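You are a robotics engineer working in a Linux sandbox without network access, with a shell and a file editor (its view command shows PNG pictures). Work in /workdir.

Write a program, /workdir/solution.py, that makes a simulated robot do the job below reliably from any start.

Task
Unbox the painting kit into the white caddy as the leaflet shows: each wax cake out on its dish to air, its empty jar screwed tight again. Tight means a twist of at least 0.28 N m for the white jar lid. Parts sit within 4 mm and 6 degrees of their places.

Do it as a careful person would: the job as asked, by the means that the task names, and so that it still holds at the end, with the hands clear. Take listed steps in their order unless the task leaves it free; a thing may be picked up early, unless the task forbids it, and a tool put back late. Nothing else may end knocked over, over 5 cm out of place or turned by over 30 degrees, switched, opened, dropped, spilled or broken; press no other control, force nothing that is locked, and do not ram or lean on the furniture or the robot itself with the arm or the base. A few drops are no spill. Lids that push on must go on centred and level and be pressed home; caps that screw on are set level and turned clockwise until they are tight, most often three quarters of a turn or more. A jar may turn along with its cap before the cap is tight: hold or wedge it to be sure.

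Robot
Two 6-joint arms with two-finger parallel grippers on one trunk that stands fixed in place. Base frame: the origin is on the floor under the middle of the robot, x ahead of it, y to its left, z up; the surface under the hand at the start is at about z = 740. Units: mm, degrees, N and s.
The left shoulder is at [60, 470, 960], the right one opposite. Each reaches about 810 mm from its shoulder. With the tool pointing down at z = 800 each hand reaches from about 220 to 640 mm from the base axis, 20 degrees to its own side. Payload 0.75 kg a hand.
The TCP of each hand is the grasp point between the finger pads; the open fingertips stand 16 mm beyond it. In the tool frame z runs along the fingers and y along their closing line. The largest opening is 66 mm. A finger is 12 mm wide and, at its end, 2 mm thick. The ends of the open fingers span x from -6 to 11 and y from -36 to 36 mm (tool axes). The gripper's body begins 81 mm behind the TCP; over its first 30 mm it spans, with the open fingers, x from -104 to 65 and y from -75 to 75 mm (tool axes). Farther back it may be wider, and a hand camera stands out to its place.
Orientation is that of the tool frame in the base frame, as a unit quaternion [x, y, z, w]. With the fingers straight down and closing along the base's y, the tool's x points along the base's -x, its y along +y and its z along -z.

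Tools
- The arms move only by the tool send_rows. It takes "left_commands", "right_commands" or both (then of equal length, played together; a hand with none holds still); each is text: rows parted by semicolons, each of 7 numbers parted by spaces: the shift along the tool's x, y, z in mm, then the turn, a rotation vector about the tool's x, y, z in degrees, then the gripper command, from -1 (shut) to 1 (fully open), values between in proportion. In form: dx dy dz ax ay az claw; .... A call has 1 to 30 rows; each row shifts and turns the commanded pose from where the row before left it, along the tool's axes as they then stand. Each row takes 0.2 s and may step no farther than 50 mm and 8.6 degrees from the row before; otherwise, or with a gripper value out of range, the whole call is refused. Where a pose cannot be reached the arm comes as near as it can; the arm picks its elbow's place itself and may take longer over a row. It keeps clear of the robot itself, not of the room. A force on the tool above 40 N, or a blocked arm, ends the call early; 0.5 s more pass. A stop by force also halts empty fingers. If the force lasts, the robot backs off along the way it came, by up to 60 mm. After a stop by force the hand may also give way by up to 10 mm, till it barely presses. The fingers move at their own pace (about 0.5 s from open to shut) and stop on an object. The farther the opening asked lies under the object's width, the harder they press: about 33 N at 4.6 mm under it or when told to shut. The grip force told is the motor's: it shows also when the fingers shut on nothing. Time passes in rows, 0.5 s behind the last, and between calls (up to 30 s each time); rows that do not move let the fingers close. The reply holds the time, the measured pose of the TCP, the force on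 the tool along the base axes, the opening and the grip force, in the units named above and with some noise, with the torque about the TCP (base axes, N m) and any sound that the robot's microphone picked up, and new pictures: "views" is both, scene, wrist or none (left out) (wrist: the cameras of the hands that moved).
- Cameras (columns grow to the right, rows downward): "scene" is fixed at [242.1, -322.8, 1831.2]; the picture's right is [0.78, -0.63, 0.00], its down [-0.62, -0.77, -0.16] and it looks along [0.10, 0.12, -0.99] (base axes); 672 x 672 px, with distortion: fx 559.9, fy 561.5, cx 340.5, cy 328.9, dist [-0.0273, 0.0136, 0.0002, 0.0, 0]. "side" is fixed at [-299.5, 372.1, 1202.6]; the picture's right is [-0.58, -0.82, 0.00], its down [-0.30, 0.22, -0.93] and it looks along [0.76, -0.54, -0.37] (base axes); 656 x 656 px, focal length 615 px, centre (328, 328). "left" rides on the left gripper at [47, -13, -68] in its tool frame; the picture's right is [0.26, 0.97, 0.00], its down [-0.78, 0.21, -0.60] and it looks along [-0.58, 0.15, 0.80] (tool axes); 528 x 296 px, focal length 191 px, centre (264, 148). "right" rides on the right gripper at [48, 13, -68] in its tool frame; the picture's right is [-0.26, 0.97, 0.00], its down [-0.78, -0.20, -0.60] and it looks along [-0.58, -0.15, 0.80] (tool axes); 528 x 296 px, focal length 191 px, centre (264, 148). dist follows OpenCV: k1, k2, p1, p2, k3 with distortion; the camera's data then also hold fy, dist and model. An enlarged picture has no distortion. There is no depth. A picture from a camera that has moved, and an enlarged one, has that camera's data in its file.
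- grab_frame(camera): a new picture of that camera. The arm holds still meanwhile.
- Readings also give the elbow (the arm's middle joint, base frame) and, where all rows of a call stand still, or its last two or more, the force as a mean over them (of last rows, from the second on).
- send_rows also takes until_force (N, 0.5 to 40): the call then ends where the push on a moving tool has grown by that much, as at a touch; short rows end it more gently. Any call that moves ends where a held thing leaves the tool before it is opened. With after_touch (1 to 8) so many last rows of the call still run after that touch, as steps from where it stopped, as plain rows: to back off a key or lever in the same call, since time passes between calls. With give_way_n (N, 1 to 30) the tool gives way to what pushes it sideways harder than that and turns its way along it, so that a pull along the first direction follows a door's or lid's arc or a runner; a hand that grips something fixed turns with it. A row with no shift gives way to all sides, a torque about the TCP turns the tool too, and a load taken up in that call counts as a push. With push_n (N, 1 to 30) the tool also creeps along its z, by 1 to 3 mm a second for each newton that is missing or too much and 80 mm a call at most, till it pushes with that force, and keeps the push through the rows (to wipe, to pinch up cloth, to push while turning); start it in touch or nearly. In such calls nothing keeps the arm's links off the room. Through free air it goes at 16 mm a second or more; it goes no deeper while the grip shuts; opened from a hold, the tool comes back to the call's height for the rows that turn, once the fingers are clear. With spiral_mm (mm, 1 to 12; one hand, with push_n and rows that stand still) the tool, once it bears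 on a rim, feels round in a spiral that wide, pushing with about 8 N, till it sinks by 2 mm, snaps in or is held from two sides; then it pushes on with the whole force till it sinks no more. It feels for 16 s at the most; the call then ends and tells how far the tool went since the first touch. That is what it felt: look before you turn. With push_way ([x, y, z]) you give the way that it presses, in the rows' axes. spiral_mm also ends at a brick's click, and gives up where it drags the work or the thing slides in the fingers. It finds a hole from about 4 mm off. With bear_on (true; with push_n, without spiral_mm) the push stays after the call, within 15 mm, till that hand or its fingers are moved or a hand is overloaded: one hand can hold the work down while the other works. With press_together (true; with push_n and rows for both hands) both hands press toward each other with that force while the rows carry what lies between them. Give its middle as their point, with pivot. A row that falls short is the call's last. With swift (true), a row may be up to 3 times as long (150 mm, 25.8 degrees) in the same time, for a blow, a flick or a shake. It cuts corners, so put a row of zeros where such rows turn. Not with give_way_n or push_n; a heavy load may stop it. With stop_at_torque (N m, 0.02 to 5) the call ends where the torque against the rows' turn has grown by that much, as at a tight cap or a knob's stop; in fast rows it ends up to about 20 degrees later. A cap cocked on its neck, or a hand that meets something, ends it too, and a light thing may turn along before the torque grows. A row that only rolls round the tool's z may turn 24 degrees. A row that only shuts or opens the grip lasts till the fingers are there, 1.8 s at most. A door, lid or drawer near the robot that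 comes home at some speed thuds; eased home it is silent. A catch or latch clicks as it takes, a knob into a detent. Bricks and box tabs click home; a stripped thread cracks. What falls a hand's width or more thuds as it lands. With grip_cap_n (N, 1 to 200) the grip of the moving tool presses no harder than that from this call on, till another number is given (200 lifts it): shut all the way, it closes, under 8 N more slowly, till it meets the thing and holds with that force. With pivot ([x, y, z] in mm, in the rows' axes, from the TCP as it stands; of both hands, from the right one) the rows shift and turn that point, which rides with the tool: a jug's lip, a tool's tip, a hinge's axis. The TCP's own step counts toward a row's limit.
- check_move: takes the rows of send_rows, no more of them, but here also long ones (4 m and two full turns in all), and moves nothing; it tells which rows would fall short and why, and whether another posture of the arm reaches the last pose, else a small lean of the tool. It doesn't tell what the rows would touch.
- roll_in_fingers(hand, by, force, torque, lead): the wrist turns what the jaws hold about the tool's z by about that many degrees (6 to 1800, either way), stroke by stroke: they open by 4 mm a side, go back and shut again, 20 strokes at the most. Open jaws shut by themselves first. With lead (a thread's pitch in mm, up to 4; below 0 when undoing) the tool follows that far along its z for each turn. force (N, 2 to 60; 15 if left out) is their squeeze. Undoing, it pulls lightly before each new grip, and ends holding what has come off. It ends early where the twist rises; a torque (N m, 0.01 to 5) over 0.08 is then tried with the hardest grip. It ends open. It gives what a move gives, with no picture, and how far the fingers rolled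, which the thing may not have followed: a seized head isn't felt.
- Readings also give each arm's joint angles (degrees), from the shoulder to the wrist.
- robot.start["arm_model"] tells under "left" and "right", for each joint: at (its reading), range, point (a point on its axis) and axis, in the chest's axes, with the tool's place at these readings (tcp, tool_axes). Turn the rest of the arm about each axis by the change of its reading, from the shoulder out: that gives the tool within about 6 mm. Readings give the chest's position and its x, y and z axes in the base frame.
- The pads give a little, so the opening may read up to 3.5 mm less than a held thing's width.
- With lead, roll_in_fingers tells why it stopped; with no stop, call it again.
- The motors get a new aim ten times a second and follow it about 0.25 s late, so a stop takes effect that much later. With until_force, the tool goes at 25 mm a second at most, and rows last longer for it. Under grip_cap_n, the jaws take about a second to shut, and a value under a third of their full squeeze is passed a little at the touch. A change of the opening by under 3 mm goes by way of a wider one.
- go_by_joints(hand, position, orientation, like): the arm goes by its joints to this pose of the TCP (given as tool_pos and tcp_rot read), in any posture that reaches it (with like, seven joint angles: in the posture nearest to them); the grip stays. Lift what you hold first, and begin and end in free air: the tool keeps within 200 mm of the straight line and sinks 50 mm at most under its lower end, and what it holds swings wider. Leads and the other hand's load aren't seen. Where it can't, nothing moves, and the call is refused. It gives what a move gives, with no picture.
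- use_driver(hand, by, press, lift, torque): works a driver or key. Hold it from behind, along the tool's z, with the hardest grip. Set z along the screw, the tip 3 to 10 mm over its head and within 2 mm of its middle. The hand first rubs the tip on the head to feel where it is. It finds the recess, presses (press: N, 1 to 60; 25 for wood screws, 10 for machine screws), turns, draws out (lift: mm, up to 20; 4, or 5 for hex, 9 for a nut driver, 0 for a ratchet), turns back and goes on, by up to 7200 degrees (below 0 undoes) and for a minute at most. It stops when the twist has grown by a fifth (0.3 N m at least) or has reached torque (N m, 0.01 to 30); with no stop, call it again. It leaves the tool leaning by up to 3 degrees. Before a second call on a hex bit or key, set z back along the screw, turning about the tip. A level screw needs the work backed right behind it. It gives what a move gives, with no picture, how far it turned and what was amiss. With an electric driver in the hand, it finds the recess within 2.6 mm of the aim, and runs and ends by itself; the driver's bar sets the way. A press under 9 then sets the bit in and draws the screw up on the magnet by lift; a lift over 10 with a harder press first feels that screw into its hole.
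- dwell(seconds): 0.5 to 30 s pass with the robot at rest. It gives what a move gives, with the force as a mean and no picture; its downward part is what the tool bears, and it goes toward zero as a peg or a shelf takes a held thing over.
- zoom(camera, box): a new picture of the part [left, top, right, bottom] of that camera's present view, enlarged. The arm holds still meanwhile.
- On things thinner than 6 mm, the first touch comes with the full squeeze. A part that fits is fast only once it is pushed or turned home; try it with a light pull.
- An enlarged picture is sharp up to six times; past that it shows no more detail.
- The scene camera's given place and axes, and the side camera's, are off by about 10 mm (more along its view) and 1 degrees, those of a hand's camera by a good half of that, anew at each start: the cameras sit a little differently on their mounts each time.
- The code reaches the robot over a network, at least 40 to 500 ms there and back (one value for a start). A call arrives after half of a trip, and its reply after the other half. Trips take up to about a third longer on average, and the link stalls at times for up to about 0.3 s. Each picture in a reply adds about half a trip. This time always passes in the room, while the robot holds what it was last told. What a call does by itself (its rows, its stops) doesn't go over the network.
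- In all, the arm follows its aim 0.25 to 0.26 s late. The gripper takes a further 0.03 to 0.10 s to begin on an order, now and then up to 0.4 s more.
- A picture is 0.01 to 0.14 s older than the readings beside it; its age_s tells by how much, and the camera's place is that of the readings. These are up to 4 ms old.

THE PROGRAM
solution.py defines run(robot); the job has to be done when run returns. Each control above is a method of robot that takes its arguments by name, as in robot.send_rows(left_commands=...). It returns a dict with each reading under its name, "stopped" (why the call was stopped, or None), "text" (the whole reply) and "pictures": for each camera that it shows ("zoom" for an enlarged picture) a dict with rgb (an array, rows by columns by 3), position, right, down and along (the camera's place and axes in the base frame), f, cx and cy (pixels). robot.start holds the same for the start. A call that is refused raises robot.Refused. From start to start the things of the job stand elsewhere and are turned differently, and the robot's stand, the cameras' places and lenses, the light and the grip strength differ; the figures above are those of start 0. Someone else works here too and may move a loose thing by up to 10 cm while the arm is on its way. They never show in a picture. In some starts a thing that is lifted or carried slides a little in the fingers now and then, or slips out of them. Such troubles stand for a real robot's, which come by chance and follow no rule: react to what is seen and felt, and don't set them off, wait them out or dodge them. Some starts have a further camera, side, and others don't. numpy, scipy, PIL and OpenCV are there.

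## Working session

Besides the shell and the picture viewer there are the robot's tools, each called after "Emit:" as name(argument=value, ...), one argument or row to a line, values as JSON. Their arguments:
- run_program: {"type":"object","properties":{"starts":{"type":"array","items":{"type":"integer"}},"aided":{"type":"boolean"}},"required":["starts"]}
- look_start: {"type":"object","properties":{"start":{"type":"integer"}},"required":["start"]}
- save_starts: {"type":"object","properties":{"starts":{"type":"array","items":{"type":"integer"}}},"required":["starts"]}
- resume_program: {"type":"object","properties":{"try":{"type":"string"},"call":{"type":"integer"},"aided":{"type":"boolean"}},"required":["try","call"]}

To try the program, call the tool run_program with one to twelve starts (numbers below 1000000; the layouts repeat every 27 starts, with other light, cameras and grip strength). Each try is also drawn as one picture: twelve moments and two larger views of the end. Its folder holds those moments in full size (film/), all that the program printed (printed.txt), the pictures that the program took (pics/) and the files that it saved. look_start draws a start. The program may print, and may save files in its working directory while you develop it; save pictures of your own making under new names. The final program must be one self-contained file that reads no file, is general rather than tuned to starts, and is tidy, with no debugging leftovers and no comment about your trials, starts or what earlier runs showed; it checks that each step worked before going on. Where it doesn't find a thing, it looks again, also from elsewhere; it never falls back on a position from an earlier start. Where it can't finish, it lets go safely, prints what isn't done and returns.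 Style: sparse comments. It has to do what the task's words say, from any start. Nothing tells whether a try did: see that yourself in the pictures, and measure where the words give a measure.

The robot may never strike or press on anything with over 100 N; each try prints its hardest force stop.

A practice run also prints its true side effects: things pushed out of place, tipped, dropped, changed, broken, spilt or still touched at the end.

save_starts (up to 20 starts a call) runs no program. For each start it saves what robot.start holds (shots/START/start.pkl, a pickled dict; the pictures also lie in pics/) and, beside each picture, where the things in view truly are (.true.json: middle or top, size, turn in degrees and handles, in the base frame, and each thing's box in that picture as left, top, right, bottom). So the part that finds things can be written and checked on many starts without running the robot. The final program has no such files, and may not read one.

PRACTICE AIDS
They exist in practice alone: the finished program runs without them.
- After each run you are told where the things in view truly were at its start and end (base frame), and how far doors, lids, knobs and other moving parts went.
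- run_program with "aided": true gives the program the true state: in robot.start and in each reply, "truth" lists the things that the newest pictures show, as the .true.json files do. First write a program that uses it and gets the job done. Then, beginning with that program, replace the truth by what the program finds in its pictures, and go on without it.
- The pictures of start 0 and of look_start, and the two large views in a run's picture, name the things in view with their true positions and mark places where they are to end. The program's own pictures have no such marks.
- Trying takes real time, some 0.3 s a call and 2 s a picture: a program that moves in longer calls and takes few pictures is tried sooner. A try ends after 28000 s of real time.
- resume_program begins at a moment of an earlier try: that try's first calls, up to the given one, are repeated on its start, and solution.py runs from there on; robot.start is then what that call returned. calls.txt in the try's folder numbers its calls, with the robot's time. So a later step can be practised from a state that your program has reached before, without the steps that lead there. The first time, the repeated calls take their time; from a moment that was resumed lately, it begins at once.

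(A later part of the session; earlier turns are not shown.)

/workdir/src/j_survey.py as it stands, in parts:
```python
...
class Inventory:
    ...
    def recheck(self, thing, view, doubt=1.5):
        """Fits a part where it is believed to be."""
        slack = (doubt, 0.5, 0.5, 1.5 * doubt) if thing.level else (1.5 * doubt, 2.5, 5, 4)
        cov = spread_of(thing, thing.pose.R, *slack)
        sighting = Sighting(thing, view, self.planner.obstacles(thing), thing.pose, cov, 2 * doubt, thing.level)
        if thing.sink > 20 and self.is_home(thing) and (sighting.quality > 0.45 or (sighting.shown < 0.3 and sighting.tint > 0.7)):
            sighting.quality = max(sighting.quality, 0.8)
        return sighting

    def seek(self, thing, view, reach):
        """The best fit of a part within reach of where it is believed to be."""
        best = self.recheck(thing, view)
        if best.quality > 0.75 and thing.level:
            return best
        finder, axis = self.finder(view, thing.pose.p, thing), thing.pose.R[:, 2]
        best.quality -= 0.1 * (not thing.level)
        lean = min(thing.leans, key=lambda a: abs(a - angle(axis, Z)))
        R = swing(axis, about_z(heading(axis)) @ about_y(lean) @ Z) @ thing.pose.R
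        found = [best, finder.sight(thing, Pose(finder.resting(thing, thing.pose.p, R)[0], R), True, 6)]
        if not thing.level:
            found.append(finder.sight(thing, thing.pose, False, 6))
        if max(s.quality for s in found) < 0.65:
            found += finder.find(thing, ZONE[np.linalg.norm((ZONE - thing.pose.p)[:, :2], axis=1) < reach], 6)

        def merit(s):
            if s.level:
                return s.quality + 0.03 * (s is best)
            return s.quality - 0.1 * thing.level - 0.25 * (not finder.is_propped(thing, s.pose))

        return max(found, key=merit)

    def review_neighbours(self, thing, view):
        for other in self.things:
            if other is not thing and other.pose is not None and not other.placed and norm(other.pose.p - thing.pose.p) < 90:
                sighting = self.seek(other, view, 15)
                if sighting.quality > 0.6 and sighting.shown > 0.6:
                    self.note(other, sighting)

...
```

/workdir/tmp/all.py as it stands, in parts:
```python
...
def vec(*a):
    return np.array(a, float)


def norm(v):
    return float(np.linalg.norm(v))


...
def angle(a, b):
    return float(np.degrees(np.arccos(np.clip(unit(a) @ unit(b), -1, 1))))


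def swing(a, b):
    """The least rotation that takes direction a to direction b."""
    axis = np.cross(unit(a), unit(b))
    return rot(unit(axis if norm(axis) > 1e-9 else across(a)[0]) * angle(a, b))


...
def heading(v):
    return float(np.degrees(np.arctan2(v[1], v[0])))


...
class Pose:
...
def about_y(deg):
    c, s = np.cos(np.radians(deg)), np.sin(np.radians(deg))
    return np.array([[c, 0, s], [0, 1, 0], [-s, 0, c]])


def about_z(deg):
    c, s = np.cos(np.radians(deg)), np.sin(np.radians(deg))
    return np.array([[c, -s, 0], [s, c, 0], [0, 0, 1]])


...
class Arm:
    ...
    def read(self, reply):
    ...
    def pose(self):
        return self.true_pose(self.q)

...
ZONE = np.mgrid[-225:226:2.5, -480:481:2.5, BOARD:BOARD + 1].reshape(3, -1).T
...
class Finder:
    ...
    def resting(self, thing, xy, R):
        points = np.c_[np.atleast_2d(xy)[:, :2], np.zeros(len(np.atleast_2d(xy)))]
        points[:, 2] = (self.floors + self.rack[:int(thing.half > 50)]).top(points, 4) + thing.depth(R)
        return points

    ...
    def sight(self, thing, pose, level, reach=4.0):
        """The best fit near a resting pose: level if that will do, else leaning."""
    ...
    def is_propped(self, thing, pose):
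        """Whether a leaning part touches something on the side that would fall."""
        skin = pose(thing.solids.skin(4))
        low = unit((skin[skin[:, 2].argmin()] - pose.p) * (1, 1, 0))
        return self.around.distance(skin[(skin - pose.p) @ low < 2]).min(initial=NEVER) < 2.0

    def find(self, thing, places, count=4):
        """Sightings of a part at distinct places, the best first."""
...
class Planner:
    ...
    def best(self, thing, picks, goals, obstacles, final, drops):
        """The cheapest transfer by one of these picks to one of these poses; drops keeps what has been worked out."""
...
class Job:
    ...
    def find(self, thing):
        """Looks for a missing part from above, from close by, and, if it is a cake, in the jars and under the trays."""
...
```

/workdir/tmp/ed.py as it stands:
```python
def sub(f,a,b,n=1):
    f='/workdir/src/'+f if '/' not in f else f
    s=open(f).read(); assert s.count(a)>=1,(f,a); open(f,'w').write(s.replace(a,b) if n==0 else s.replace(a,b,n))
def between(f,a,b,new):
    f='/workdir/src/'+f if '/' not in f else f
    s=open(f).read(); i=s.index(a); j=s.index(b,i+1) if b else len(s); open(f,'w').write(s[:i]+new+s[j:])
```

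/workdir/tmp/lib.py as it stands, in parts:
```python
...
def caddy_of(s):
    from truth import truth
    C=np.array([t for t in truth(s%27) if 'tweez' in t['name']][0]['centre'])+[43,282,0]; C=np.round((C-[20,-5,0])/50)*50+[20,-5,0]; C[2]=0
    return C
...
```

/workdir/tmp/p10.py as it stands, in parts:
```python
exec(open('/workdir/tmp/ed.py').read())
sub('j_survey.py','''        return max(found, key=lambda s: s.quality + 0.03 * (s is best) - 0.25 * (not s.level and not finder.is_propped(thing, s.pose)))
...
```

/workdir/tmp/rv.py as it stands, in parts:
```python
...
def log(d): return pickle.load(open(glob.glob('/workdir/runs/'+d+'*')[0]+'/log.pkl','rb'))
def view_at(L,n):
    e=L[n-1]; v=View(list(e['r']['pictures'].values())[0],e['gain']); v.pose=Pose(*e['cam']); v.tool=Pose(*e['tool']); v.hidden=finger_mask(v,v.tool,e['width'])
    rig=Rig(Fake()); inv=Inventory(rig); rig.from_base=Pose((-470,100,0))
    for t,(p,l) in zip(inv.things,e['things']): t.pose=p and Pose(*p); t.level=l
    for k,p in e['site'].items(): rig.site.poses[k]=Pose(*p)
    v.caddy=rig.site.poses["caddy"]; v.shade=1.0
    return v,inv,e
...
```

```bash
cd /workdir; grep "seek lilac\|TROUBLE\|TRANSFER.*tray\|^     lilac" runs/027_start41/out.txt | cut -c1-160 | head -24; echo; grep -h "LEANS" runs/02[4-7]*/out.txt | grep -v "seek jar\|wax cake" | cut -c1-150 | head -30
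```

```text
     lilac tray [-20.94 239.96 761.  ] tilt 0.0 err [ 0.06 -0.04 -0.  ] true tilt 0 yaw 179.0 
     lilac tray [ 60.   281.9  761.01] tilt 0.0 err [-0.   -0.1   0.01] true tilt 0 yaw -90.0 
TRANSFER 191 t 332.8 real 629 lilac tray left 25 25 [-20.94 239.96 761.  ] -> [ -1.  62. 768.] final 0+1 q [37. 50. 69. 13. 79. 32.] [ 52.  51.  67.  21.  43. 1
  seek lilac tray q 0.90 shown 0.58 tint 0.66 [-20.91 240.1  761.13] tilt 0.1 err [0.09 0.1  0.13] true tilt 0 yaw 179.0 
  seek lilac tray q 0.82 shown 0.47 tint 0.74 [-24.98 239.9  761.11] tilt 0.0 err [-3.98 -0.1   0.11] true tilt 0 yaw 179.0 
TROUBLE 197 Replan the lilac tray is not where it was thought to be
TRANSFER 197 t 345.7 real 647 lilac tray left 25 25 [-24.98 239.9  761.11] -> [ -1.  62. 768.] final 0+1 q [37. 50. 71. 14. 79. 32.] [ 52.  51.  67.  21.  42. 1
  seek lilac tray q 0.81 shown 0.53 tint 0.73 [-19.17 240.07 761.05] tilt 0.0 err [1.83 0.07 0.05] true tilt 0 yaw 179.0 
TROUBLE 199 Replan the lilac tray is not where it was thought to be
TRANSFER 199 t 348.1 real 650 lilac tray left 25 25 [-19.17 240.07 761.05] -> [ -1.  62. 768.] final 0+1 q [37. 50. 69. 13. 80. 32.] [ 52.  51.  67.  21.  42. 1
  seek lilac tray q 0.84 shown 0.60 tint 0.66 [-19.37 240.01 761.16] tilt 0.1 err [1.63 0.01 0.16] true tilt 0 yaw 179.0 
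  seek lilac tray q 0.84 shown 0.44 tint 0.70 [-24.99 239.98 761.11] tilt 0.0 err [-3.99 -0.02  0.11] true tilt 0 yaw 179.0 
TROUBLE 205 Replan the lilac tray is not where it was thought to be
TRANSFER 205 t 354.2 real 660 lilac tray left 25 25 [-24.99 239.98 761.11] -> [ -1.  62. 768.] final 0+1 q [37. 50. 71. 14. 79. 32.] [ 52.  51.  67.  21.  42. 1
  seek lilac tray q 0.88 shown 0.54 tint 0.73 [-21.06 240.   761.04] tilt 0.0 err [-0.06  0.    0.04] true tilt 0 yaw 179.0 
  seek lilac tray q 0.72 shown 0.48 tint 0.47 [-21.05 239.9  761.19] tilt 0.0 err [-0.05 -0.1   0.19] true tilt 0 yaw 179.0 
  seek lilac tray q 0.90 shown 0.58 tint 0.80 [ -1.91  62.33 768.1 ] tilt 0.0 err [0.09 0.33 0.1 ] true tilt 0 yaw -90.0 
TRANSFER 229 t 385.0 real 711 lilac tray left 15 15 [ 60.   281.9  761.01] -> [-137.   90.  757.]  0+0 q [ 41.  52.  64. -13.  73. -44.] [ 63.  41.  87.  10.  3
  seek lilac tray q 0.97 shown 1.00 tint 0.96 [ 59.93 282.27 761.01] tilt 0.1 err [-0.07  0.27  0.01] true tilt 0 yaw -90.0 
  seek lilac tray q 0.94 shown 0.95 tint 0.84 [ 59.91 282.27 761.11] tilt 0.2 err [-0.09  0.27  0.11] true tilt 0 yaw -90.0 
  seek lilac tray q 0.97 shown 1.00 tint 0.93 [-136.94   89.87  757.03] tilt 0.1 err [ 0.06 -0.13  0.03] true tilt 0 yaw 90.0 
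TRANSFER 252 t 425.5 real 763 lilac tray right 0 0 [-136.94   89.87  757.03] -> [ -1. -62. 768.] final 0+0 q [ 65.  43.  81.   4.  56. -22.] [ 41.  35.  94.   4
  seek lilac tray q 0.91 shown 0.80 tint 1.00 [-137.3    89.72  757.29] tilt 0.2 err [-0.3  -0.28  0.29] true tilt 0 yaw 90.0 
  seek lilac tray q 0.88 shown 0.68 tint 1.00 [-137.38   89.6   757.29] tilt 0.2 err [-0.38 -0.4   0.29] true tilt 0 yaw 90.0 

  seek lilac tray q 0.82 shown 1.00 tint 0.94 [-75.39 319.78 767.11] tilt 16.6 err [-0.39 -0.22 -0.89] true tilt 17 yaw -136.0 LEANS
  seek lilac tray q 0.83 shown 1.00 tint 0.94 [-75.36 319.81 767.44] tilt 16.7 err [-0.36 -0.19 -0.56] true tilt 17 yaw -136.0 LEANS
  seek tweezers q 0.82 shown 0.85 tint 1.00 [ -43.1  -283.81  771.95] tilt 93.3 err [-0.1   0.19 -2.05] true tilt 90 yaw 90.0 LEANS
  seek tweezers q 0.85 shown 0.83 tint 1.00 [ -42.77 -284.02  770.96] tilt 93.7 err [ 0.23 -0.02 -3.04] true tilt 90 yaw 90.0 LEANS
  seek lilac tray q 0.82 shown 0.75 tint 1.00 [154.05 285.55 753.88] tilt 10.0 err [ 0.05 -0.45 -0.12] true tilt 10 yaw 108.0 LEANS
  seek lilac tray q 0.79 shown 0.96 tint 1.00 [154.65 285.08 753.17] tilt 9.8 err [ 0.65 -0.92 -0.83] true tilt 10 yaw 108.0 LEANS
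  seek lilac tray q 0.79 shown 0.89 tint 1.00 [149.67 303.6  753.49] tilt 11.5 err [-0.33 -2.4  -0.51] true tilt 11 yaw -77.0 LEANS
  seek lilac tray q 0.84 shown 0.92 tint 0.99 [149.39 305.66 754.32] tilt 11.1 err [-0.61 -0.34  0.32] true tilt 11 yaw -77.0 LEANS
  seek lilac tray q 0.83 shown 0.84 tint 1.00 [149.47 305.7  754.  ] tilt 11.0 err [-0.53 -0.3   0.  ] true tilt 11 yaw -77.0 LEANS
  seek lilac tray q 0.80 shown 0.93 tint 1.00 [149.45 305.59 754.14] tilt 11.4 err [-0.55 -0.41  0.14] true tilt 11 yaw -77.0 LEANS
  seek blue tube q 0.85 shown 1.00 tint 1.00 [ 161.2  -232.8   758.08] tilt 73.1 err [ 0.2   0.2  -1.92] true tilt 71 yaw 97.0 LEANS
  seek blue tube q 0.85 shown 1.00 tint 1.00 [ 161.33 -232.73  757.87] tilt 72.7 err [ 0.33  0.27 -2.13] true tilt 71 yaw 97.0 LEANS
  seek blue tube q 0.85 shown 1.00 tint 0.78 [ -65.42 -439.66  751.07] tilt 92.2 err [-0.42  1.34 -0.93] true tilt 90 yaw 178.0 LEANS
  seek blue tube q 0.84 shown 1.00 tint 0.80 [ -65.33 -439.47  752.2 ] tilt 91.4 err [-0.33  1.53  0.2 ] true tilt 90 yaw 178.0 LEANS
  seek blue tube q 0.77 shown 1.00 tint 0.75 [ -65.17 -438.91  752.4 ] tilt 92.4 err [-0.17  2.09  0.4 ] true tilt 90 yaw 178.0 LEANS
  seek pink tube q 0.82 shown 1.00 tint 0.72 [149.27  51.68 769.96] tilt 16.9 err [0.27 6.68 2.96] true tilt 0 yaw -37.0 LEANS
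  seek blue tube q 0.67 shown 1.00 tint 0.96 [ 228.74 -227.81  768.46] tilt 171.3 err [-5.26  3.19 15.46] true tilt 90 yaw 47.0 LEANS
  seek blue tube q 0.71 shown 1.00 tint 1.00 [ 226.86 -231.08  769.51] tilt 162.0 err [-7.14 -0.08 16.51] true tilt 90 yaw 47.0 LEANS
  seek blue tube q 0.53 shown 1.00 tint 0.75 [ 227.53 -239.56  769.47] tilt 165.7 err [-6.47 -8.56 16.47] true tilt 90 yaw 47.0 LEANS
  seek lilac tray q 0.85 shown 0.71 tint 1.00 [149.62 305.14 753.98] tilt 10.6 err [-0.38 -0.86 -0.02] true tilt 11 yaw -77.0 LEANS
  seek lilac tray q 0.84 shown 0.81 tint 1.00 [149.61 305.52 754.15] tilt 10.7 err [-0.39 -0.48  0.15] true tilt 11 yaw -77.0 LEANS
  seek lilac tray q 0.78 shown 0.92 tint 0.97 [149.69 305.57 754.37] tilt 11.3 err [-0.31 -0.43  0.37] true tilt 11 yaw -77.0 LEANS
  seek blue tube q 0.84 shown 1.00 tint 1.00 [ 161.19 -233.09  757.98] tilt 73.5 err [ 1.19 -0.09 -2.02] true tilt 72 yaw 97.0 LEANS
  seek blue tube q 0.82 shown 1.00 tint 1.00 [ 161.51 -232.91  757.39] tilt 73.3 err [ 1.51  0.09 -2.61] true tilt 72 yaw 97.0 LEANS
  seek blue pen q 0.76 shown 0.46 tint 1.00 [ -85.1  -338.23  776.94] tilt 95.0 err [-42.1   -0.23  -1.06] true tilt 90 yaw 90.0 LEANS
  seek blue tube q 0.79 shown 1.00 tint 1.00 [ 165.9  -211.88  751.74] tilt 90.1 err [-0.1   0.12 -1.26] true tilt 90 yaw -85.0 LEANS
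  seek pink tube q 0.83 shown 1.00 tint 1.00 [ 109.3  -424.27  765.33] tilt 2.5 err [-1.7   0.73 -1.67] true tilt 0 yaw 159.0 LEANS
```

```bash
cd /workdir; python3 tmp/rv.py 027_start41 194 197 199 205; grep -n "seek blue pen\|TROUBLE\|TRANSFER.*blue pen" runs/027_start28/out.txt | cut -c1-170;  grep -B4 "seek blue pen" runs/027_start28/out.txt | grep look | cut -c1-50
```

```text
219:TRANSFER 299 t 481.2 real 874 blue pen right -45 45 [ -43.33 -337.81  777.4 ] -> [ 65. -52. 817.] final 7+0 q [ 24.  18. 155.  29. -39.  -0.] [ 55.  49.  70. -48.  68
221:  seek blue pen q 0.76 shown 0.46 tint 1.00 [ -85.1  -338.23  776.94] tilt 95.0 err [-42.1   -0.23  -1.06] true tilt 90 yaw 90.0 LEANS
222:TROUBLE 303 Trouble the blue pen has moved
236:TRANSFER 315 t 500.4 real 906 blue pen right -45 45 [ -43.54 -338.42  777.4 ] -> [ 65. -52. 817.] final 7+0 q [ 23.  18. 155.  29. -39.  -0.] [ 55.  49.  70. -48.  68
238:  seek blue pen q 0.84 shown 0.42 tint 1.00 [ -93.58 -338.11  777.35] tilt 90.1 err [-50.58  -0.11  -0.65] true tilt 90 yaw 90.0 
239:TROUBLE 319 Replan the blue pen is not where it was thought to be
241:  seek blue pen q 0.83 shown 0.60 tint 1.00 [ -43.05 -337.51  777.39] tilt 90.0 err [-0.05  0.49 -0.61] true tilt 90 yaw 90.0 
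243:TRANSFER 323 t 520.5 real 928 blue pen right -45 45 [ -43.05 -337.51  777.39] -> [ 65. -52. 817.] final 7+0 q [ 24.  19. 155.  30. -39.  -1.] [ 55.  49.  70. -48.  68
245:  seek blue pen q 0.65 shown 0.76 tint 0.75 [ -43.29 -338.01  777.35] tilt 90.0 err [-0.29 -0.01 -0.65] true tilt 90 yaw 90.0 
249:  seek blue pen q 0.76 shown 0.93 tint 0.83 [ -43.52 -338.18  777.66] tilt 89.9 err [-0.52 -0.18 -0.34] true tilt 90 yaw 90.0 
259:  seek blue pen q 0.80 shown 0.31 tint 1.00 [ 64.47 -52.04 816.98] tilt 0.1 err [ 0.47 -0.04 -0.02] true tilt 0 yaw -130.0 
  look 303 right  [-0.49  0.44 -0.39  0.11  0.13  
  look 319 right  [-0.19  0.21  0.07  0.08  0.01  
  look 323 right  [ 0.28  0.58 -0.58 -0.01 -0.06  
  look 327 right  [-0.14  0.17  0.09  0.08  0.01  
  look 331 right  [-0.    0.2  -0.26 -0.    0.03 -
  look 354 right  [ 0.03 -0.14 -0.17 -0.02 -0.02 -
```

View /workdir/tmp/m.png

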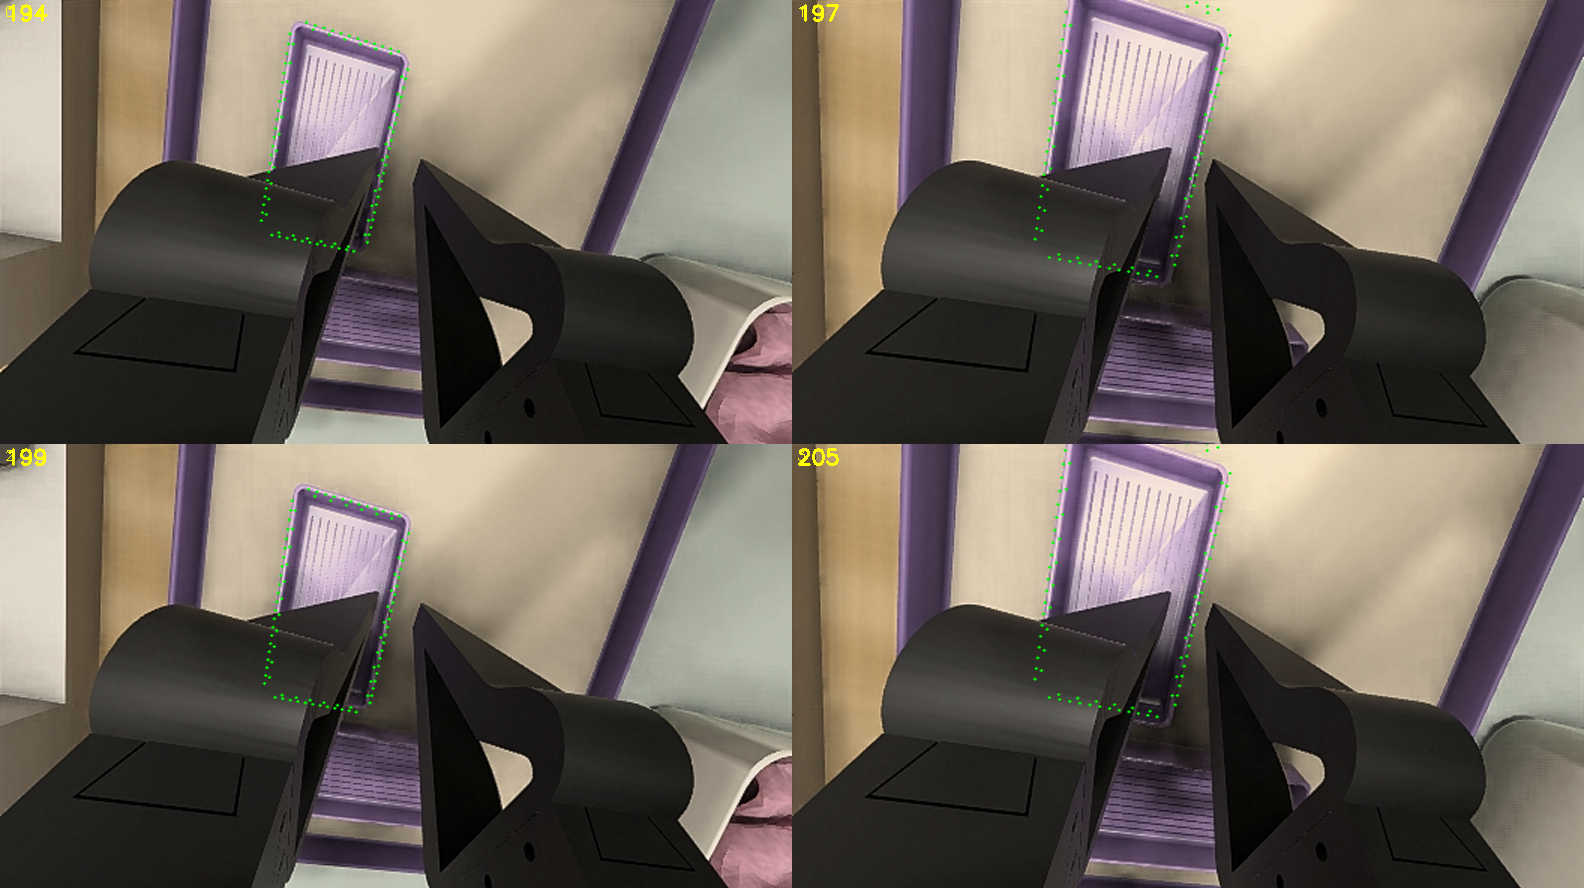

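```bash
cd /workdir; cp -r src tmp/src_027; cat > tmp/t32.py <<'E'
# benchmark of seek on logged looks: t32.py build | run
exec(open('/workdir/tmp/rv.py').read().split("if __name__")[0])
import time,os
if sys.argv[1]=='build':
    B=[]
    for d in sorted(glob.glob('runs/02[4-9]*')):
        if not os.path.exists(d+'/log.pkl'): continue
        L=pickle.load(open(d+'/log.pkl','rb')); C=caddy_of(int(d.split('start')[1]))
        for n,e in enumerate(L,1):
            if 'sights' in e and e['load'] is None and 'things' in e and e['r'].get('truth') and e['things'][e['sights'][0][0]][0]:
                B.append((d[5:],n,C,e))
    pickle.dump(B,open('tmp/seeks.pkl','wb')); print(len(B))
else:
    B=pickle.load(open('tmp/seeks.pkl','rb')); k,m=(int(a) for a in sys.argv[2:4]); t0=time.time(); bad=0
    for d,n,C,e in B[k::m]:
        v,inv,e=view_at([e],1); th=inv.things[e['sights'][0][0]]
        key={'jar':'wax jar','lilac tray':'tray','wax cake':'cake'}.get(th.noun,th.noun)
        c=[t for t in e['r']['truth'] if key in t['name'] and 'lid' not in t['name'] and (not th.colour or th.colour in t['name'])]
        if not c: continue
        t=min(c,key=lambda t:norm(np.array(t['centre'])-C-th.pose.p))
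        def err(p): return norm(p.p-np.array(t['centre'])+C-p.R[:,2]*1.5*(th.noun=='jar')),abs(angle(p.R[:,2],Z)-t['tilt'])
        s=inv.seek(th,v,100); a,b=err(s.pose); r=inv.recheck(th,v)
        if a>2.6 or b>4 or s.quality<0.45:
            bad+=1; print(d[1:3],d[-2:],n,th.name,'prior %.0f/%.0f'%err(th.pose),'re q%.2f sh%.2f t%.2f seen%.2f ev%.0f'%(r.quality,r.share,r.tint,r.shown,r.evidence),'-> %.0f/%.0f'%(a,b),'same' if s.quality==r.quality else 'q%.2f sh%.2f t%.2f seen%.2f ev%.0f'%(s.quality,s.share,s.tint,s.shown,s.evidence))
    print('bad',bad,'of',len(B[k::m]),'%.0fs'%(time.time()-t0))
E
python3 tmp/t32.py build; ls -la tmp/seeks.pkl
python3 - <<'E'
exec(open('/workdir/tmp/ed.py').read())
f='src/j_survey.py'
sub(f,"(1.5 * doubt, 2.5, 5, 4)","(1.5 * doubt, 2.5, 3, 4)")
between(f,'        best = self.recheck(thing, view)\n        if best.quality > 0.75','    def review_neighbours','''        best = self.recheck(thing, view)
        if best.quality > 0.75:
            return best
        finder, axis, found = self.finder(view, thing.pose.p, thing), thing.pose.R[:, 2], []
        lean = min(thing.leans, key=lambda a: abs(a - angle(axis, Z)))
        for a in {lean, 180 - lean} & set(thing.leans):
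            R = swing(axis, about_z(heading(axis)) @ about_y(a) @ Z) @ thing.pose.R
            found.append(finder.sight(thing, Pose(finder.resting(thing, thing.pose.p, R)[0], R), True, 6))
        if not thing.level:
            found.append(finder.sight(thing, thing.pose, False, 6))
        if max(s.quality for s in found + [best]) < 0.65:
            found += finder.find(thing, ZONE[np.linalg.norm((ZONE - thing.pose.p)[:, :2], axis=1) < reach], 6)

        def merit(s):
            if s is best:
                return s.quality + 0.03
            if s.evidence < best.evidence + 2:
                return s.quality - 0.3
            return s.quality - (0 if s.level else 0.1 * thing.level + 0.25 * (not finder.is_propped(thing, s.pose)))

        return max(found + [best], key=merit)

''')
E
sed -n '/def seek/,/def review/p' src/j_survey.py | tail -8; (python3 tmp/t32.py run 0 2 > tmp/o0.txt & python3 tmp/t32.py run 1 2 > tmp/o1.txt; wait); sort tmp/o0.txt tmp/o1.txt | cut -c1-170
```

```text
1128
-rw-r--r-- 1 agent agent 534107516 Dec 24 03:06 tmp/seeks.pkl
                return s.quality + 0.03
            if s.evidence < best.evidence + 2:
                return s.quality - 0.3
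            return s.quality - (0 if s.level else 0.1 * thing.level + 0.25 * (not finder.is_propped(thing, s.pose)))

        return max(found + [best], key=merit)

    def review_neighbours(self, thing, view):
24 31 257 blue tube prior 7/15 re q0.71 sh0.71 t1.00 seen1.00 ev32 -> 4/8 q0.82 sh0.92 t1.00 seen1.00 ev37
24 31 367 blue pen prior 0/0 re q0.22 sh0.22 t0.72 seen0.35 ev1 -> 0/0 same
24 39 213 lilac tray prior 80/0 re q0.00 sh0.00 t0.00 seen1.00 ev-31 -> 174/0 q0.82 sh0.82 t1.00 seen0.41 ev37
24 39 25 pink wax cake prior 4/12 re q0.94 sh0.94 t1.00 seen1.00 ev39 -> 3/12 same
24 39 30 pink wax cake prior 4/12 re q0.96 sh0.96 t0.91 seen1.00 ev40 -> 2/12 same
24 39 36 pink wax cake prior 4/12 re q0.96 sh0.96 t0.99 seen1.00 ev40 -> 2/12 same
25 35 375 pink tube prior 3/7 re q0.96 sh0.96 t1.00 seen1.00 ev40 -> 3/7 same
25 36 373 tweezers prior 2/3 re q0.94 sh0.94 t1.00 seen0.83 ev54 -> 3/4 same
25 43 307 lilac tray prior 2/0 re q0.84 sh0.84 t1.00 seen0.97 ev80 -> 3/0 same
26 35 229 pink tube prior 6/6 re q0.89 sh0.89 t0.98 seen1.00 ev36 -> 3/6 same
26 35 234 pink tube prior 7/17 re q0.93 sh0.93 t1.00 seen1.00 ev31 -> 7/17 same
26 42 245 blue tube prior 73/0 re q0.02 sh0.08 t0.00 seen1.00 ev-11 -> 18/90 q0.82 sh0.82 t1.00 seen0.77 ev17
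26 42 249 blue tube prior 18/90 re q0.23 sh0.23 t0.94 seen1.00 ev0 -> 17/81 q0.67 sh0.77 t0.96 seen1.00 ev18
26 42 251 blue tube prior 17/81 re q0.56 sh0.56 t0.95 seen1.00 ev9 -> 18/72 q0.71 sh0.81 t1.00 seen1.00 ev16
26 42 254 blue tube prior 18/72 re q0.18 sh0.18 t0.98 seen1.00 ev-1 -> 20/76 q0.53 sh0.63 t0.75 seen1.00 ev7
26 42 257 blue tube prior 20/76 re q0.43 sh0.43 t0.90 seen1.00 ev6 -> 17/0 q0.59 sh0.59 t1.00 seen0.92 ev27
26 42 259 blue tube prior 17/0 re q0.15 sh0.15 t0.72 seen1.00 ev-3 -> 26/0 q0.25 sh0.25 t0.75 seen0.85 ev2
26 43 249 blue tube prior 2/1 re q0.92 sh0.92 t1.00 seen1.00 ev37 -> 3/1 same
27 28 303 blue pen prior 1/0 re q0.61 sh0.61 t0.75 seen0.78 ev30 -> 42/5 q0.76 sh0.86 t1.00 seen0.46 ev32
27 33 115 jar prior 5/17 re q0.78 sh0.78 t1.00 seen1.00 ev37 -> 6/17 same
27 40 351 blue pen prior 1/2 re q0.39 sh0.39 t1.00 seen0.37 ev7 -> 0/2 same
27 41 298 blue tube prior 7/16 re q0.79 sh0.79 t0.92 seen1.00 ev39 -> 7/14 same
27 46 114 jar prior 4/14 re q0.95 sh0.95 t0.84 seen1.00 ev43 -> 3/14 same
27 46 118 jar prior 3/12 re q0.87 sh0.87 t0.75 seen0.98 ev38 -> 2/10 same
27 46 124 jar prior 6/19 re q0.72 sh0.72 t0.89 seen1.00 ev33 -> 6/7 q0.87 sh0.97 t0.89 seen1.00 ev50
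27 46 126 jar prior 6/7 re q0.90 sh0.90 t0.87 seen1.00 ev40 -> 5/6 same
27 46 136 jar prior 6/19 re q0.60 sh0.60 t0.89 seen1.00 ev25 -> 4/13 q0.87 sh0.97 t0.89 seen1.00 ev50
27 46 143 jar prior 4/12 re q0.91 sh0.91 t0.85 seen1.00 ev46 -> 3/12 same
27 46 146 jar prior 1/8 re q0.89 sh0.89 t0.76 seen0.98 ev44 -> 1/7 same
27 46 160 jar prior 3/14 re q0.86 sh0.86 t0.84 seen1.00 ev38 -> 3/14 same
27 46 163 jar prior 1/7 re q0.91 sh0.91 t0.76 seen0.91 ev37 -> 1/5 same
27 48 307 pink pen prior 3/2 re q0.80 sh0.65 t1.00 seen0.46 ev22 -> 3/2 same
27 48 369 tweezers prior 3/0 re q0.89 sh0.89 t1.00 seen0.55 ev36 -> 3/0 same
27 51 172 jar prior 8/180 re q0.50 sh0.50 t0.95 seen1.00 ev18 -> 4/180 q0.68 sh0.68 t1.00 seen1.00 ev30
27 51 174 jar prior 4/180 re q0.74 sh0.74 t1.00 seen1.00 ev35 -> 4/180 same
27 51 177 jar prior 4/180 re q0.66 sh0.66 t1.00 seen0.95 ev31 -> 4/180 same
27 51 195 jar prior 8/177 re q0.41 sh0.41 t0.89 seen1.00 ev12 -> 17/155 q0.75 sh0.85 t1.00 seen1.00 ev45
27 51 197 jar prior 17/155 re q0.79 sh0.79 t1.00 seen1.00 ev34 -> 15/156 same
27 51 199 jar prior 14/151 re q0.77 sh0.77 t1.00 seen1.00 ev32 -> 15/152 same
27 51 201 jar prior 14/154 re q0.73 sh0.73 t1.00 seen1.00 ev30 -> 15/154 same
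27 51 204 jar prior 15/153 re q0.61 sh0.61 t1.00 seen0.93 ev22 -> 14/152 same
27 51 219 jar prior 7/180 re q0.37 sh0.37 t0.89 seen1.00 ev10 -> 2/10 q0.72 sh0.82 t1.00 seen1.00 ev51
27 51 46 blue wax cake prior 0/0 re q0.00 sh0.00 t0.00 seen0.06 ev-1 -> 0/0 same
27 51 65 blue wax cake prior 0/0 re q0.00 sh0.00 t0.00 seen0.00 ev0 -> 0/0 same
bad 19 of 564 27s
bad 25 of 564 30s
```

```bash
cd /workdir; python3 - <<'E'
exec(open('/workdir/tmp/ed.py').read())
f='src/j_survey.py'
between(f,'        best = self.recheck(thing, view)\n        if best.quality > 0.75','    def review_neighbours','''        best = self.recheck(thing, view)
        if best.quality > 0.75 and best.level:
            return best
        finder, axis, found = self.finder(view, thing.pose.p, thing), thing.pose.R[:, 2], []
        if not best.level and not finder.is_propped(thing, best.pose):
            best.quality, best.evidence = best.quality - 0.25, 0.6 * best.evidence
        if best.quality > 0.75:
            return best
        lean = min(thing.leans, key=lambda a: abs(a - angle(axis, Z)))
        for a in {lean, 180 - lean} & set(thing.leans):
            R = swing(axis, about_z(heading(axis)) @ about_y(a) @ Z) @ thing.pose.R
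            found.append(finder.sight(thing, Pose(finder.resting(thing, thing.pose.p, R)[0], R), True, 6))
        if not thing.level:
            found.append(finder.sight(thing, thing.pose, False, 6))
        if max(s.quality for s in found + [best]) < 0.65:
            found += finder.find(thing, ZONE[np.linalg.norm((ZONE - thing.pose.p)[:, :2], axis=1) < reach], 6)

        def merit(s):
            doubts = (s.evidence < 1.15 * best.evidence + 2, not s.level and thing.level, not s.level and not finder.is_propped(thing, s.pose))
            return s.quality - vec(0.3, 0.1, 0.25) @ doubts

        other = max(found, key=merit)
        return other if merit(other) > best.quality + 0.03 else best

''')
E
(python3 tmp/t32.py run 0 2 > tmp/o0.txt & python3 tmp/t32.py run 1 2 > tmp/o1.txt; wait); sort tmp/o0.txt tmp/o1.txt | grep -v "^26 42\|^27 46\|^27 51" | cut -c1-170;  grep "seek jar\|^     jar" runs/027_start33/out.txt | cut -c1-150 | head
```

```text
24 31 257 blue tube prior 7/15 re q0.71 sh0.71 t1.00 seen1.00 ev32 -> 6/14 same
24 31 367 blue pen prior 0/0 re q0.22 sh0.22 t0.72 seen0.35 ev1 -> 0/0 same
24 39 213 lilac tray prior 80/0 re q0.00 sh0.00 t0.00 seen1.00 ev-31 -> 174/0 q0.82 sh0.82 t1.00 seen0.41 ev37
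24 39 30 pink wax cake prior 4/12 re q0.96 sh0.96 t0.91 seen1.00 ev40 -> 2/12 same
24 39 36 pink wax cake prior 4/12 re q0.96 sh0.96 t0.99 seen1.00 ev40 -> 2/12 same
25 35 375 pink tube prior 3/7 re q0.96 sh0.96 t1.00 seen1.00 ev40 -> 3/7 same
25 36 373 tweezers prior 2/3 re q0.94 sh0.94 t1.00 seen0.83 ev54 -> 3/4 same
25 43 307 lilac tray prior 2/0 re q0.84 sh0.84 t1.00 seen0.97 ev80 -> 3/0 same
26 35 229 pink tube prior 6/6 re q0.89 sh0.89 t0.98 seen1.00 ev36 -> 3/6 same
26 35 234 pink tube prior 7/17 re q0.93 sh0.93 t1.00 seen1.00 ev31 -> 7/17 same
26 43 249 blue tube prior 2/1 re q0.92 sh0.92 t1.00 seen1.00 ev37 -> 3/1 q0.67 sh0.92 t1.00 seen1.00 ev22
27 28 323 blue pen prior 51/0 re q0.62 sh0.62 t0.83 seen1.00 ev36 -> 52/0 same
27 33 115 jar prior 5/17 re q0.78 sh0.78 t1.00 seen1.00 ev37 -> 6/17 same
27 40 351 blue pen prior 1/2 re q0.39 sh0.39 t1.00 seen0.37 ev7 -> 0/2 same
27 41 298 blue tube prior 7/16 re q0.79 sh0.79 t0.92 seen1.00 ev39 -> 7/14 same
27 48 307 pink pen prior 3/2 re q0.80 sh0.65 t1.00 seen0.46 ev22 -> 3/2 same
27 48 369 tweezers prior 3/0 re q0.89 sh0.89 t1.00 seen0.55 ev36 -> 3/0 same
bad 19 of 564 28s
bad 24 of 564 33s
     jar [ 12.94 322.7  768.49] tilt 0.1 err [-0.06 -0.3  -0.01] true tilt 0 yaw 37.0 
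     jar [-160.89  127.88  764.49] tilt 0.1 err [ 0.11 -0.12 -0.01] true tilt 0 yaw -63.0 
  seek jar q 0.93 shown 1.00 tint 1.00 [ 12.83 322.88 768.22] tilt 0.0 err [-0.17 -0.12 -0.28] true tilt 0 yaw 37.0 
  seek jar q 0.96 shown 0.94 tint 1.00 [ 13.   322.92 767.9 ] tilt 0.1 err [-0.01 -0.08 -0.6 ] true tilt 0 yaw 37.0 
  seek jar q 0.78 shown 1.00 tint 1.00 [-60.31 106.79 772.67] tilt 0.0 err [-0.31  2.79 -4.83] true tilt 17 yaw -117.0 
  seek jar q 0.97 shown 1.00 tint 1.00 [-160.99  128.04  764.15] tilt 0.1 err [ 0.01  0.03 -0.35] true tilt 0 yaw -63.0 
  seek jar q 0.96 shown 0.98 tint 1.00 [-161.16  128.08  763.92] tilt 0.1 err [-0.16  0.08 -0.58] true tilt 0 yaw -63.0 
  seek jar q 0.97 shown 1.00 tint 1.00 [ -59.65 -104.67  772.1 ] tilt 0.1 err [ 0.35 -0.66 -0.4 ] true tilt 0 yaw 35.0 
     jar [-58.53 107.96 772.67] tilt 0.0 err [1.46 1.96 0.17] true tilt 0 yaw -118.0 placed
     jar [ -59.14 -103.5   772.1 ] tilt 0.1 err [-0.14 -0.49 -0.4 ] true tilt 0 yaw 35.0 placed
```

```bash
cd /workdir; sed -n '/^TRANSFER.*jar/,/=> placed/p' runs/027_start33/out.txt | cut -c1-260 | sed -n 1,32p; python3 - <<'E'
import pickle
L=pickle.load(open('/workdir/runs/027_start33/log.pkl','rb'))
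last=None
for n,e in enumerate(L,1):
    T=[t for t in e['r'].get('truth') or [] if t['name']=='wax jar' and t['centre'][1]>0 and n>95]
    for t in T:
        k=(t['centre'],t['tilt'])
        if k!=last and t['centre'][0]>440: print(n,e['r'].get('time'),k); last=k
E
python3 tmp/rv.py 027_start33 106 108 115
```

```text
TRANSFER 57 t 107.6 real 253 jar left 12 12 [ 12.94 322.7  768.49] -> [-61.  105.  772.5] final 0+0 q [ 30.  46.  73. -17.  64. -74.] [ 45.  50.  64.   4.  56. 138.]
  grip 61 (40,) 40.0 0.1 F [-6.2 -5.4 -1. ]
  grip 63 (66.0,) 66.0 0.1 F [-6.3 -6.3 -1.4]
  look 65 right  [-2.35 -5.92  1.27  0.3   2.18  0.89] F [-6.3 -6.3 -1.4]
  look 67 right  [-0.22  0.69  0.07  0.07  0.2   0.1 ] F [ 5.3  6.1 -1. ]
  look 70 left  [-0.18  0.13 -0.11 -0.05  0.03 -0.03] F [-5.3  3.6  1.3]
  seek jar q 0.93 shown 1.00 tint 1.00 [ 12.83 322.88 768.22] tilt 0.0 err [-0.17 -0.12 -0.28] true tilt 0 yaw 37.0 
  settle [-0.    1.66 -0.81] -> [ 0.5   0.48  2.72 -0.12  0.04 -0.13] 0.9 in 1 F [ 2.4 -1.1  1.5]
  settle [-0.62 -0.72 -0.87] -> [-0.62 -0.72 -0.87 -0.18 -0.06  0.04] 0.5 in 0 F [-1.9  1.5  1.4]
  look 74 left  [ 0.    0.09 -0.08  0.03  0.   -0.01] F [-1.9  1.5  1.4]
  seek jar q 0.96 shown 0.94 tint 1.00 [ 13.   322.92 767.9 ] tilt 0.1 err [-0.01 -0.08 -0.6 ] true tilt 0 yaw 37.0 
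  settle [-0.44 -0.81 -1.11] -> [-0.79 -0.43 -0.43  0.1   0.12  0.1 ] 0.8 in 1 F [ 1.  -1.1  1.3]
  grip 76 (0, 30) 41.8 32.1 F [-0.5  0.2  3.7]
  grip 78 (0, 200) 41.8 32.1 F [ 2.1 -1.1 -2.4]
  look 80 left  [ 0.08 -0.2   0.77 -0.15 -0.04 -0.  ] F [ 3.6 -3.9  1.1]
  hold q 0.89 shown 0.68 d [ 0.2  -0.02  0.09 -0.04 -0.03 -0.01] w 41.8 [-135.14  125.19 1107.38] tilt 61.8 err [ 0.42 -1.   -0.33] true tilt 62 yaw 36.0
  inside None [0.0, 0.0] [96.93 92.53 80.04] q [ 50.  -3.  96.   7.  34. -52.] [ 40.  46.  68. -62. -90.  32.]
  settle [-2.78  7.45  2.04] -> [-0.41 -1.13  1.29  0.27  0.23 -0.23] 0.8 in 1 F [-5.3 -5.3  1.7]
  settle [ 1.09 -0.37  0.22] -> [ 0.25 -0.35 -0.34 -0.22 -0.3  -0.21] 0.4 in 4 F [-4.7 -4.1  1. ]
  grip 92 (0, 200) 36.7 32.1 F [-6.4 -4.5  1.9]
  strain True w 36.7 [(32.7, 0.0, -0.01), (33.4, 0.19, 0.11), (34.2, 0.34, 0.23), (34.6, 0.4, 0.31), (34.7, 0.47, 0.31), (35.1, 0.53, 0.43)]
  grip 98 (56,) 55.8 0.1 F [-0.2 -0.1  1.2]
  look 105 left  [ 0.03  0.16 -0.05 -0.05 -0.03 -0.05] F [-4.7  4.6 -0.1]
  hold q 0.65 shown 0.68 d [-0.44 -0.01  2.32  0.   -0.01  0.  ] w 41.8 [-61.67 106.26 804.11] tilt 0.1 err [-0.67  2.26 -3.39] true tilt 13 yaw -116.0
  look 107 left  [-0.17 -0.08  0.15 -0.    0.01 -0.03] F [ 1.3 -0.3  2.1]
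  hold q 0.65 shown 0.68 d [ 0.02 -0.01 -0.04 -0.   -0.    0.  ] w 41.8 [-62.47 106.16 787.24] tilt 0.1 err [-0.47  2.15 -3.26] true tilt 13 yaw -115.0
  ease True (7.7, 0.7) (-1.3 1.2 14.3 F0) (-3.2 2.8 6.9 F1) (-0.4 0.4 5.3 F1) (0.2 -0.5 4.8 F2) (1.1 -0.8 2.6 F4) (1.3 -0.8 2.3 F6)
  grip 113 (55,) 54.7 0.1 F [-0.5 -0.2  0.6]
  look 115 left  [-0.09  0.14 -0.   -0.03  0.    0.02] F [ 0.7 -0.1 -3. ]
  seek jar q 0.78 shown 1.00 tint 1.00 [-60.31 106.79 772.67] tilt 0.0 err [-0.31  2.79 -4.83] true tilt 17 yaw -117.0 
  => placed [1.92 0.17 0.02]
TRANSFER 115 t 205.7 real 414 jar right 24 24 [-160.89  127.88  764.49] -> [ -61.  -105.   772.5] final 0+0 q [  65.   51.   67.  -15.   39. -148.] [29. 48. 71. 22. 70. 61.]
103 194.1 ([457.0, 46.0, 826.0], 15)
104 195.7 ([459.0, 49.0, 806.0], 13)
106 197.8 ([458.0, 49.0, 789.0], 13)
108 199.1 ([457.0, 50.0, 781.0], 12)
109 199.9 ([459.0, 48.0, 780.0], 13)
110 200.8 ([460.0, 47.0, 779.0], 13)
111 201.6 ([460.0, 47.0, 777.0], 13)
112 202.4 ([461.0, 47.0, 777.0], 13)
113 203.4 ([460.0, 49.0, 776.0], 17)
189 330.7 ([459.0, 50.0, 771.0], 0)
259 453.2 ([460.0, 50.0, 771.0], 0)
260 454.0 ([460.0, 51.0, 771.0], 0)Traceback (most recent call last):
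  File "/workdir/tmp/rv.py", line 24, in <module>
    else: ims.append(overlay(L,int(a.rstrip('s')),1.5 if len(sys.argv)<7 else 1,a.endswith('s')))
                     ~~~~~~~^^^^^^^^^^^^^^^^^^^^^^^^^^^^^^^^^^^^^^^^^^^^^^^^^^^^^^^^^^^^^^^^^^^^
  File "/workdir/tmp/rv.py", line 14, in overlay
    v,inv,e=view_at(L,n); im=draw(v,np.zeros((0,3)),k=k)
            ~~~~~~~^^^^^
  File "/workdir/tmp/rv.py", line 7, in view_at
    e=L[n-1]; v=View(list(e['r']['pictures'].values())[0],e['gain']); v.pose=Pose(*e['cam']); v.tool=Pose(*e['tool']); v.hidden=finger_mask(v,v.tool,e['width'])
                     ~~~~~~~~~~~~~~~~~~~~~~~~~~~~~~~~~^^^
IndexError: list index out of range
```

```bash
cd /workdir; python3 tmp/rv.py 027_start33 80 105 107 115; python3 - <<'E'
import pickle
L=pickle.load(open('/workdir/runs/027_start33/log.pkl','rb'))
for n in range(78,106):
    e=L[n-1]; T=[t for t in e['r'].get('truth') or [] if t['name']=='wax jar' and t['centre'][2]>790]
    print(n,e['c'],e['r'].get('time'),[(t['centre'],t['tilt']) for t in T],e['r'].get('left_gripper_width'))
E
```

```text
78 send_rows 147.2 [([534.0, 268.0, 796.0], 0)] 41.8
79 send_rows 151.5 [([385.0, 70.0, 1107.0], 62)] 41.8
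80 grab_frame None [([385.0, 70.0, 1107.0], 62)] None
81 send_rows 155.0 [([385.0, 71.0, 1107.0], 62)] 41.8
82 send_rows 156.6 [([385.0, 71.0, 1107.0], 62)] 41.8
83 send_rows 160.4 [([383.0, 71.0, 1116.0], 63)] 41.8
84 send_rows 162.6 [([383.0, 71.0, 1115.0], 63)] 41.8
85 grab_frame None [([383.0, 71.0, 1115.0], 63)] None
86 send_rows 164.2 [([383.0, 71.0, 1115.0], 63)] 41.8
87 send_rows 166.5 [([383.0, 71.0, 1114.0], 62)] 41.8
88 send_rows 167.3 [([383.0, 71.0, 1114.0], 62)] 41.8
89 send_rows 168.1 [([383.0, 71.0, 1114.0], 62)] 41.8
90 send_rows 168.9 [([383.0, 71.0, 1114.0], 62)] 41.8
91 send_rows 169.9 [([383.0, 71.0, 1114.0], 62)] 41.8
92 send_rows 171.4 [([383.0, 71.0, 1114.0], 62)] 41.8
93 send_rows 172.2 [([383.0, 71.0, 1114.0], 62)] 41.8
94 send_rows 173.0 [([383.0, 71.0, 1113.0], 62)] 41.8
95 send_rows 173.8 [([383.0, 71.0, 1113.0], 62)] 41.8
96 send_rows 174.7 [([383.0, 71.0, 1113.0], 62)] 41.8
97 send_rows 175.5 [([382.0, 71.0, 1113.0], 62)] 41.8
98 send_rows 176.5 [([382.0, 71.0, 1113.0], 62)] 41.8
99 send_rows 179.1 [([382.0, 71.0, 1113.0], 62)] 41.8
100 send_rows 183.0 [([355.0, 55.0, 1108.0], 51)] 41.8
101 go_by_joints 184.2 [([383.0, 75.0, 1109.0], 51)] 41.8
102 send_rows 187.4 [([383.0, 74.0, 1109.0], 51)] 41.8
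103 send_rows 194.1 [([457.0, 46.0, 826.0], 15)] 41.8
104 send_rows 195.7 [([459.0, 49.0, 806.0], 13)] 41.8
105 grab_frame None [([459.0, 49.0, 806.0], 13)] None
```

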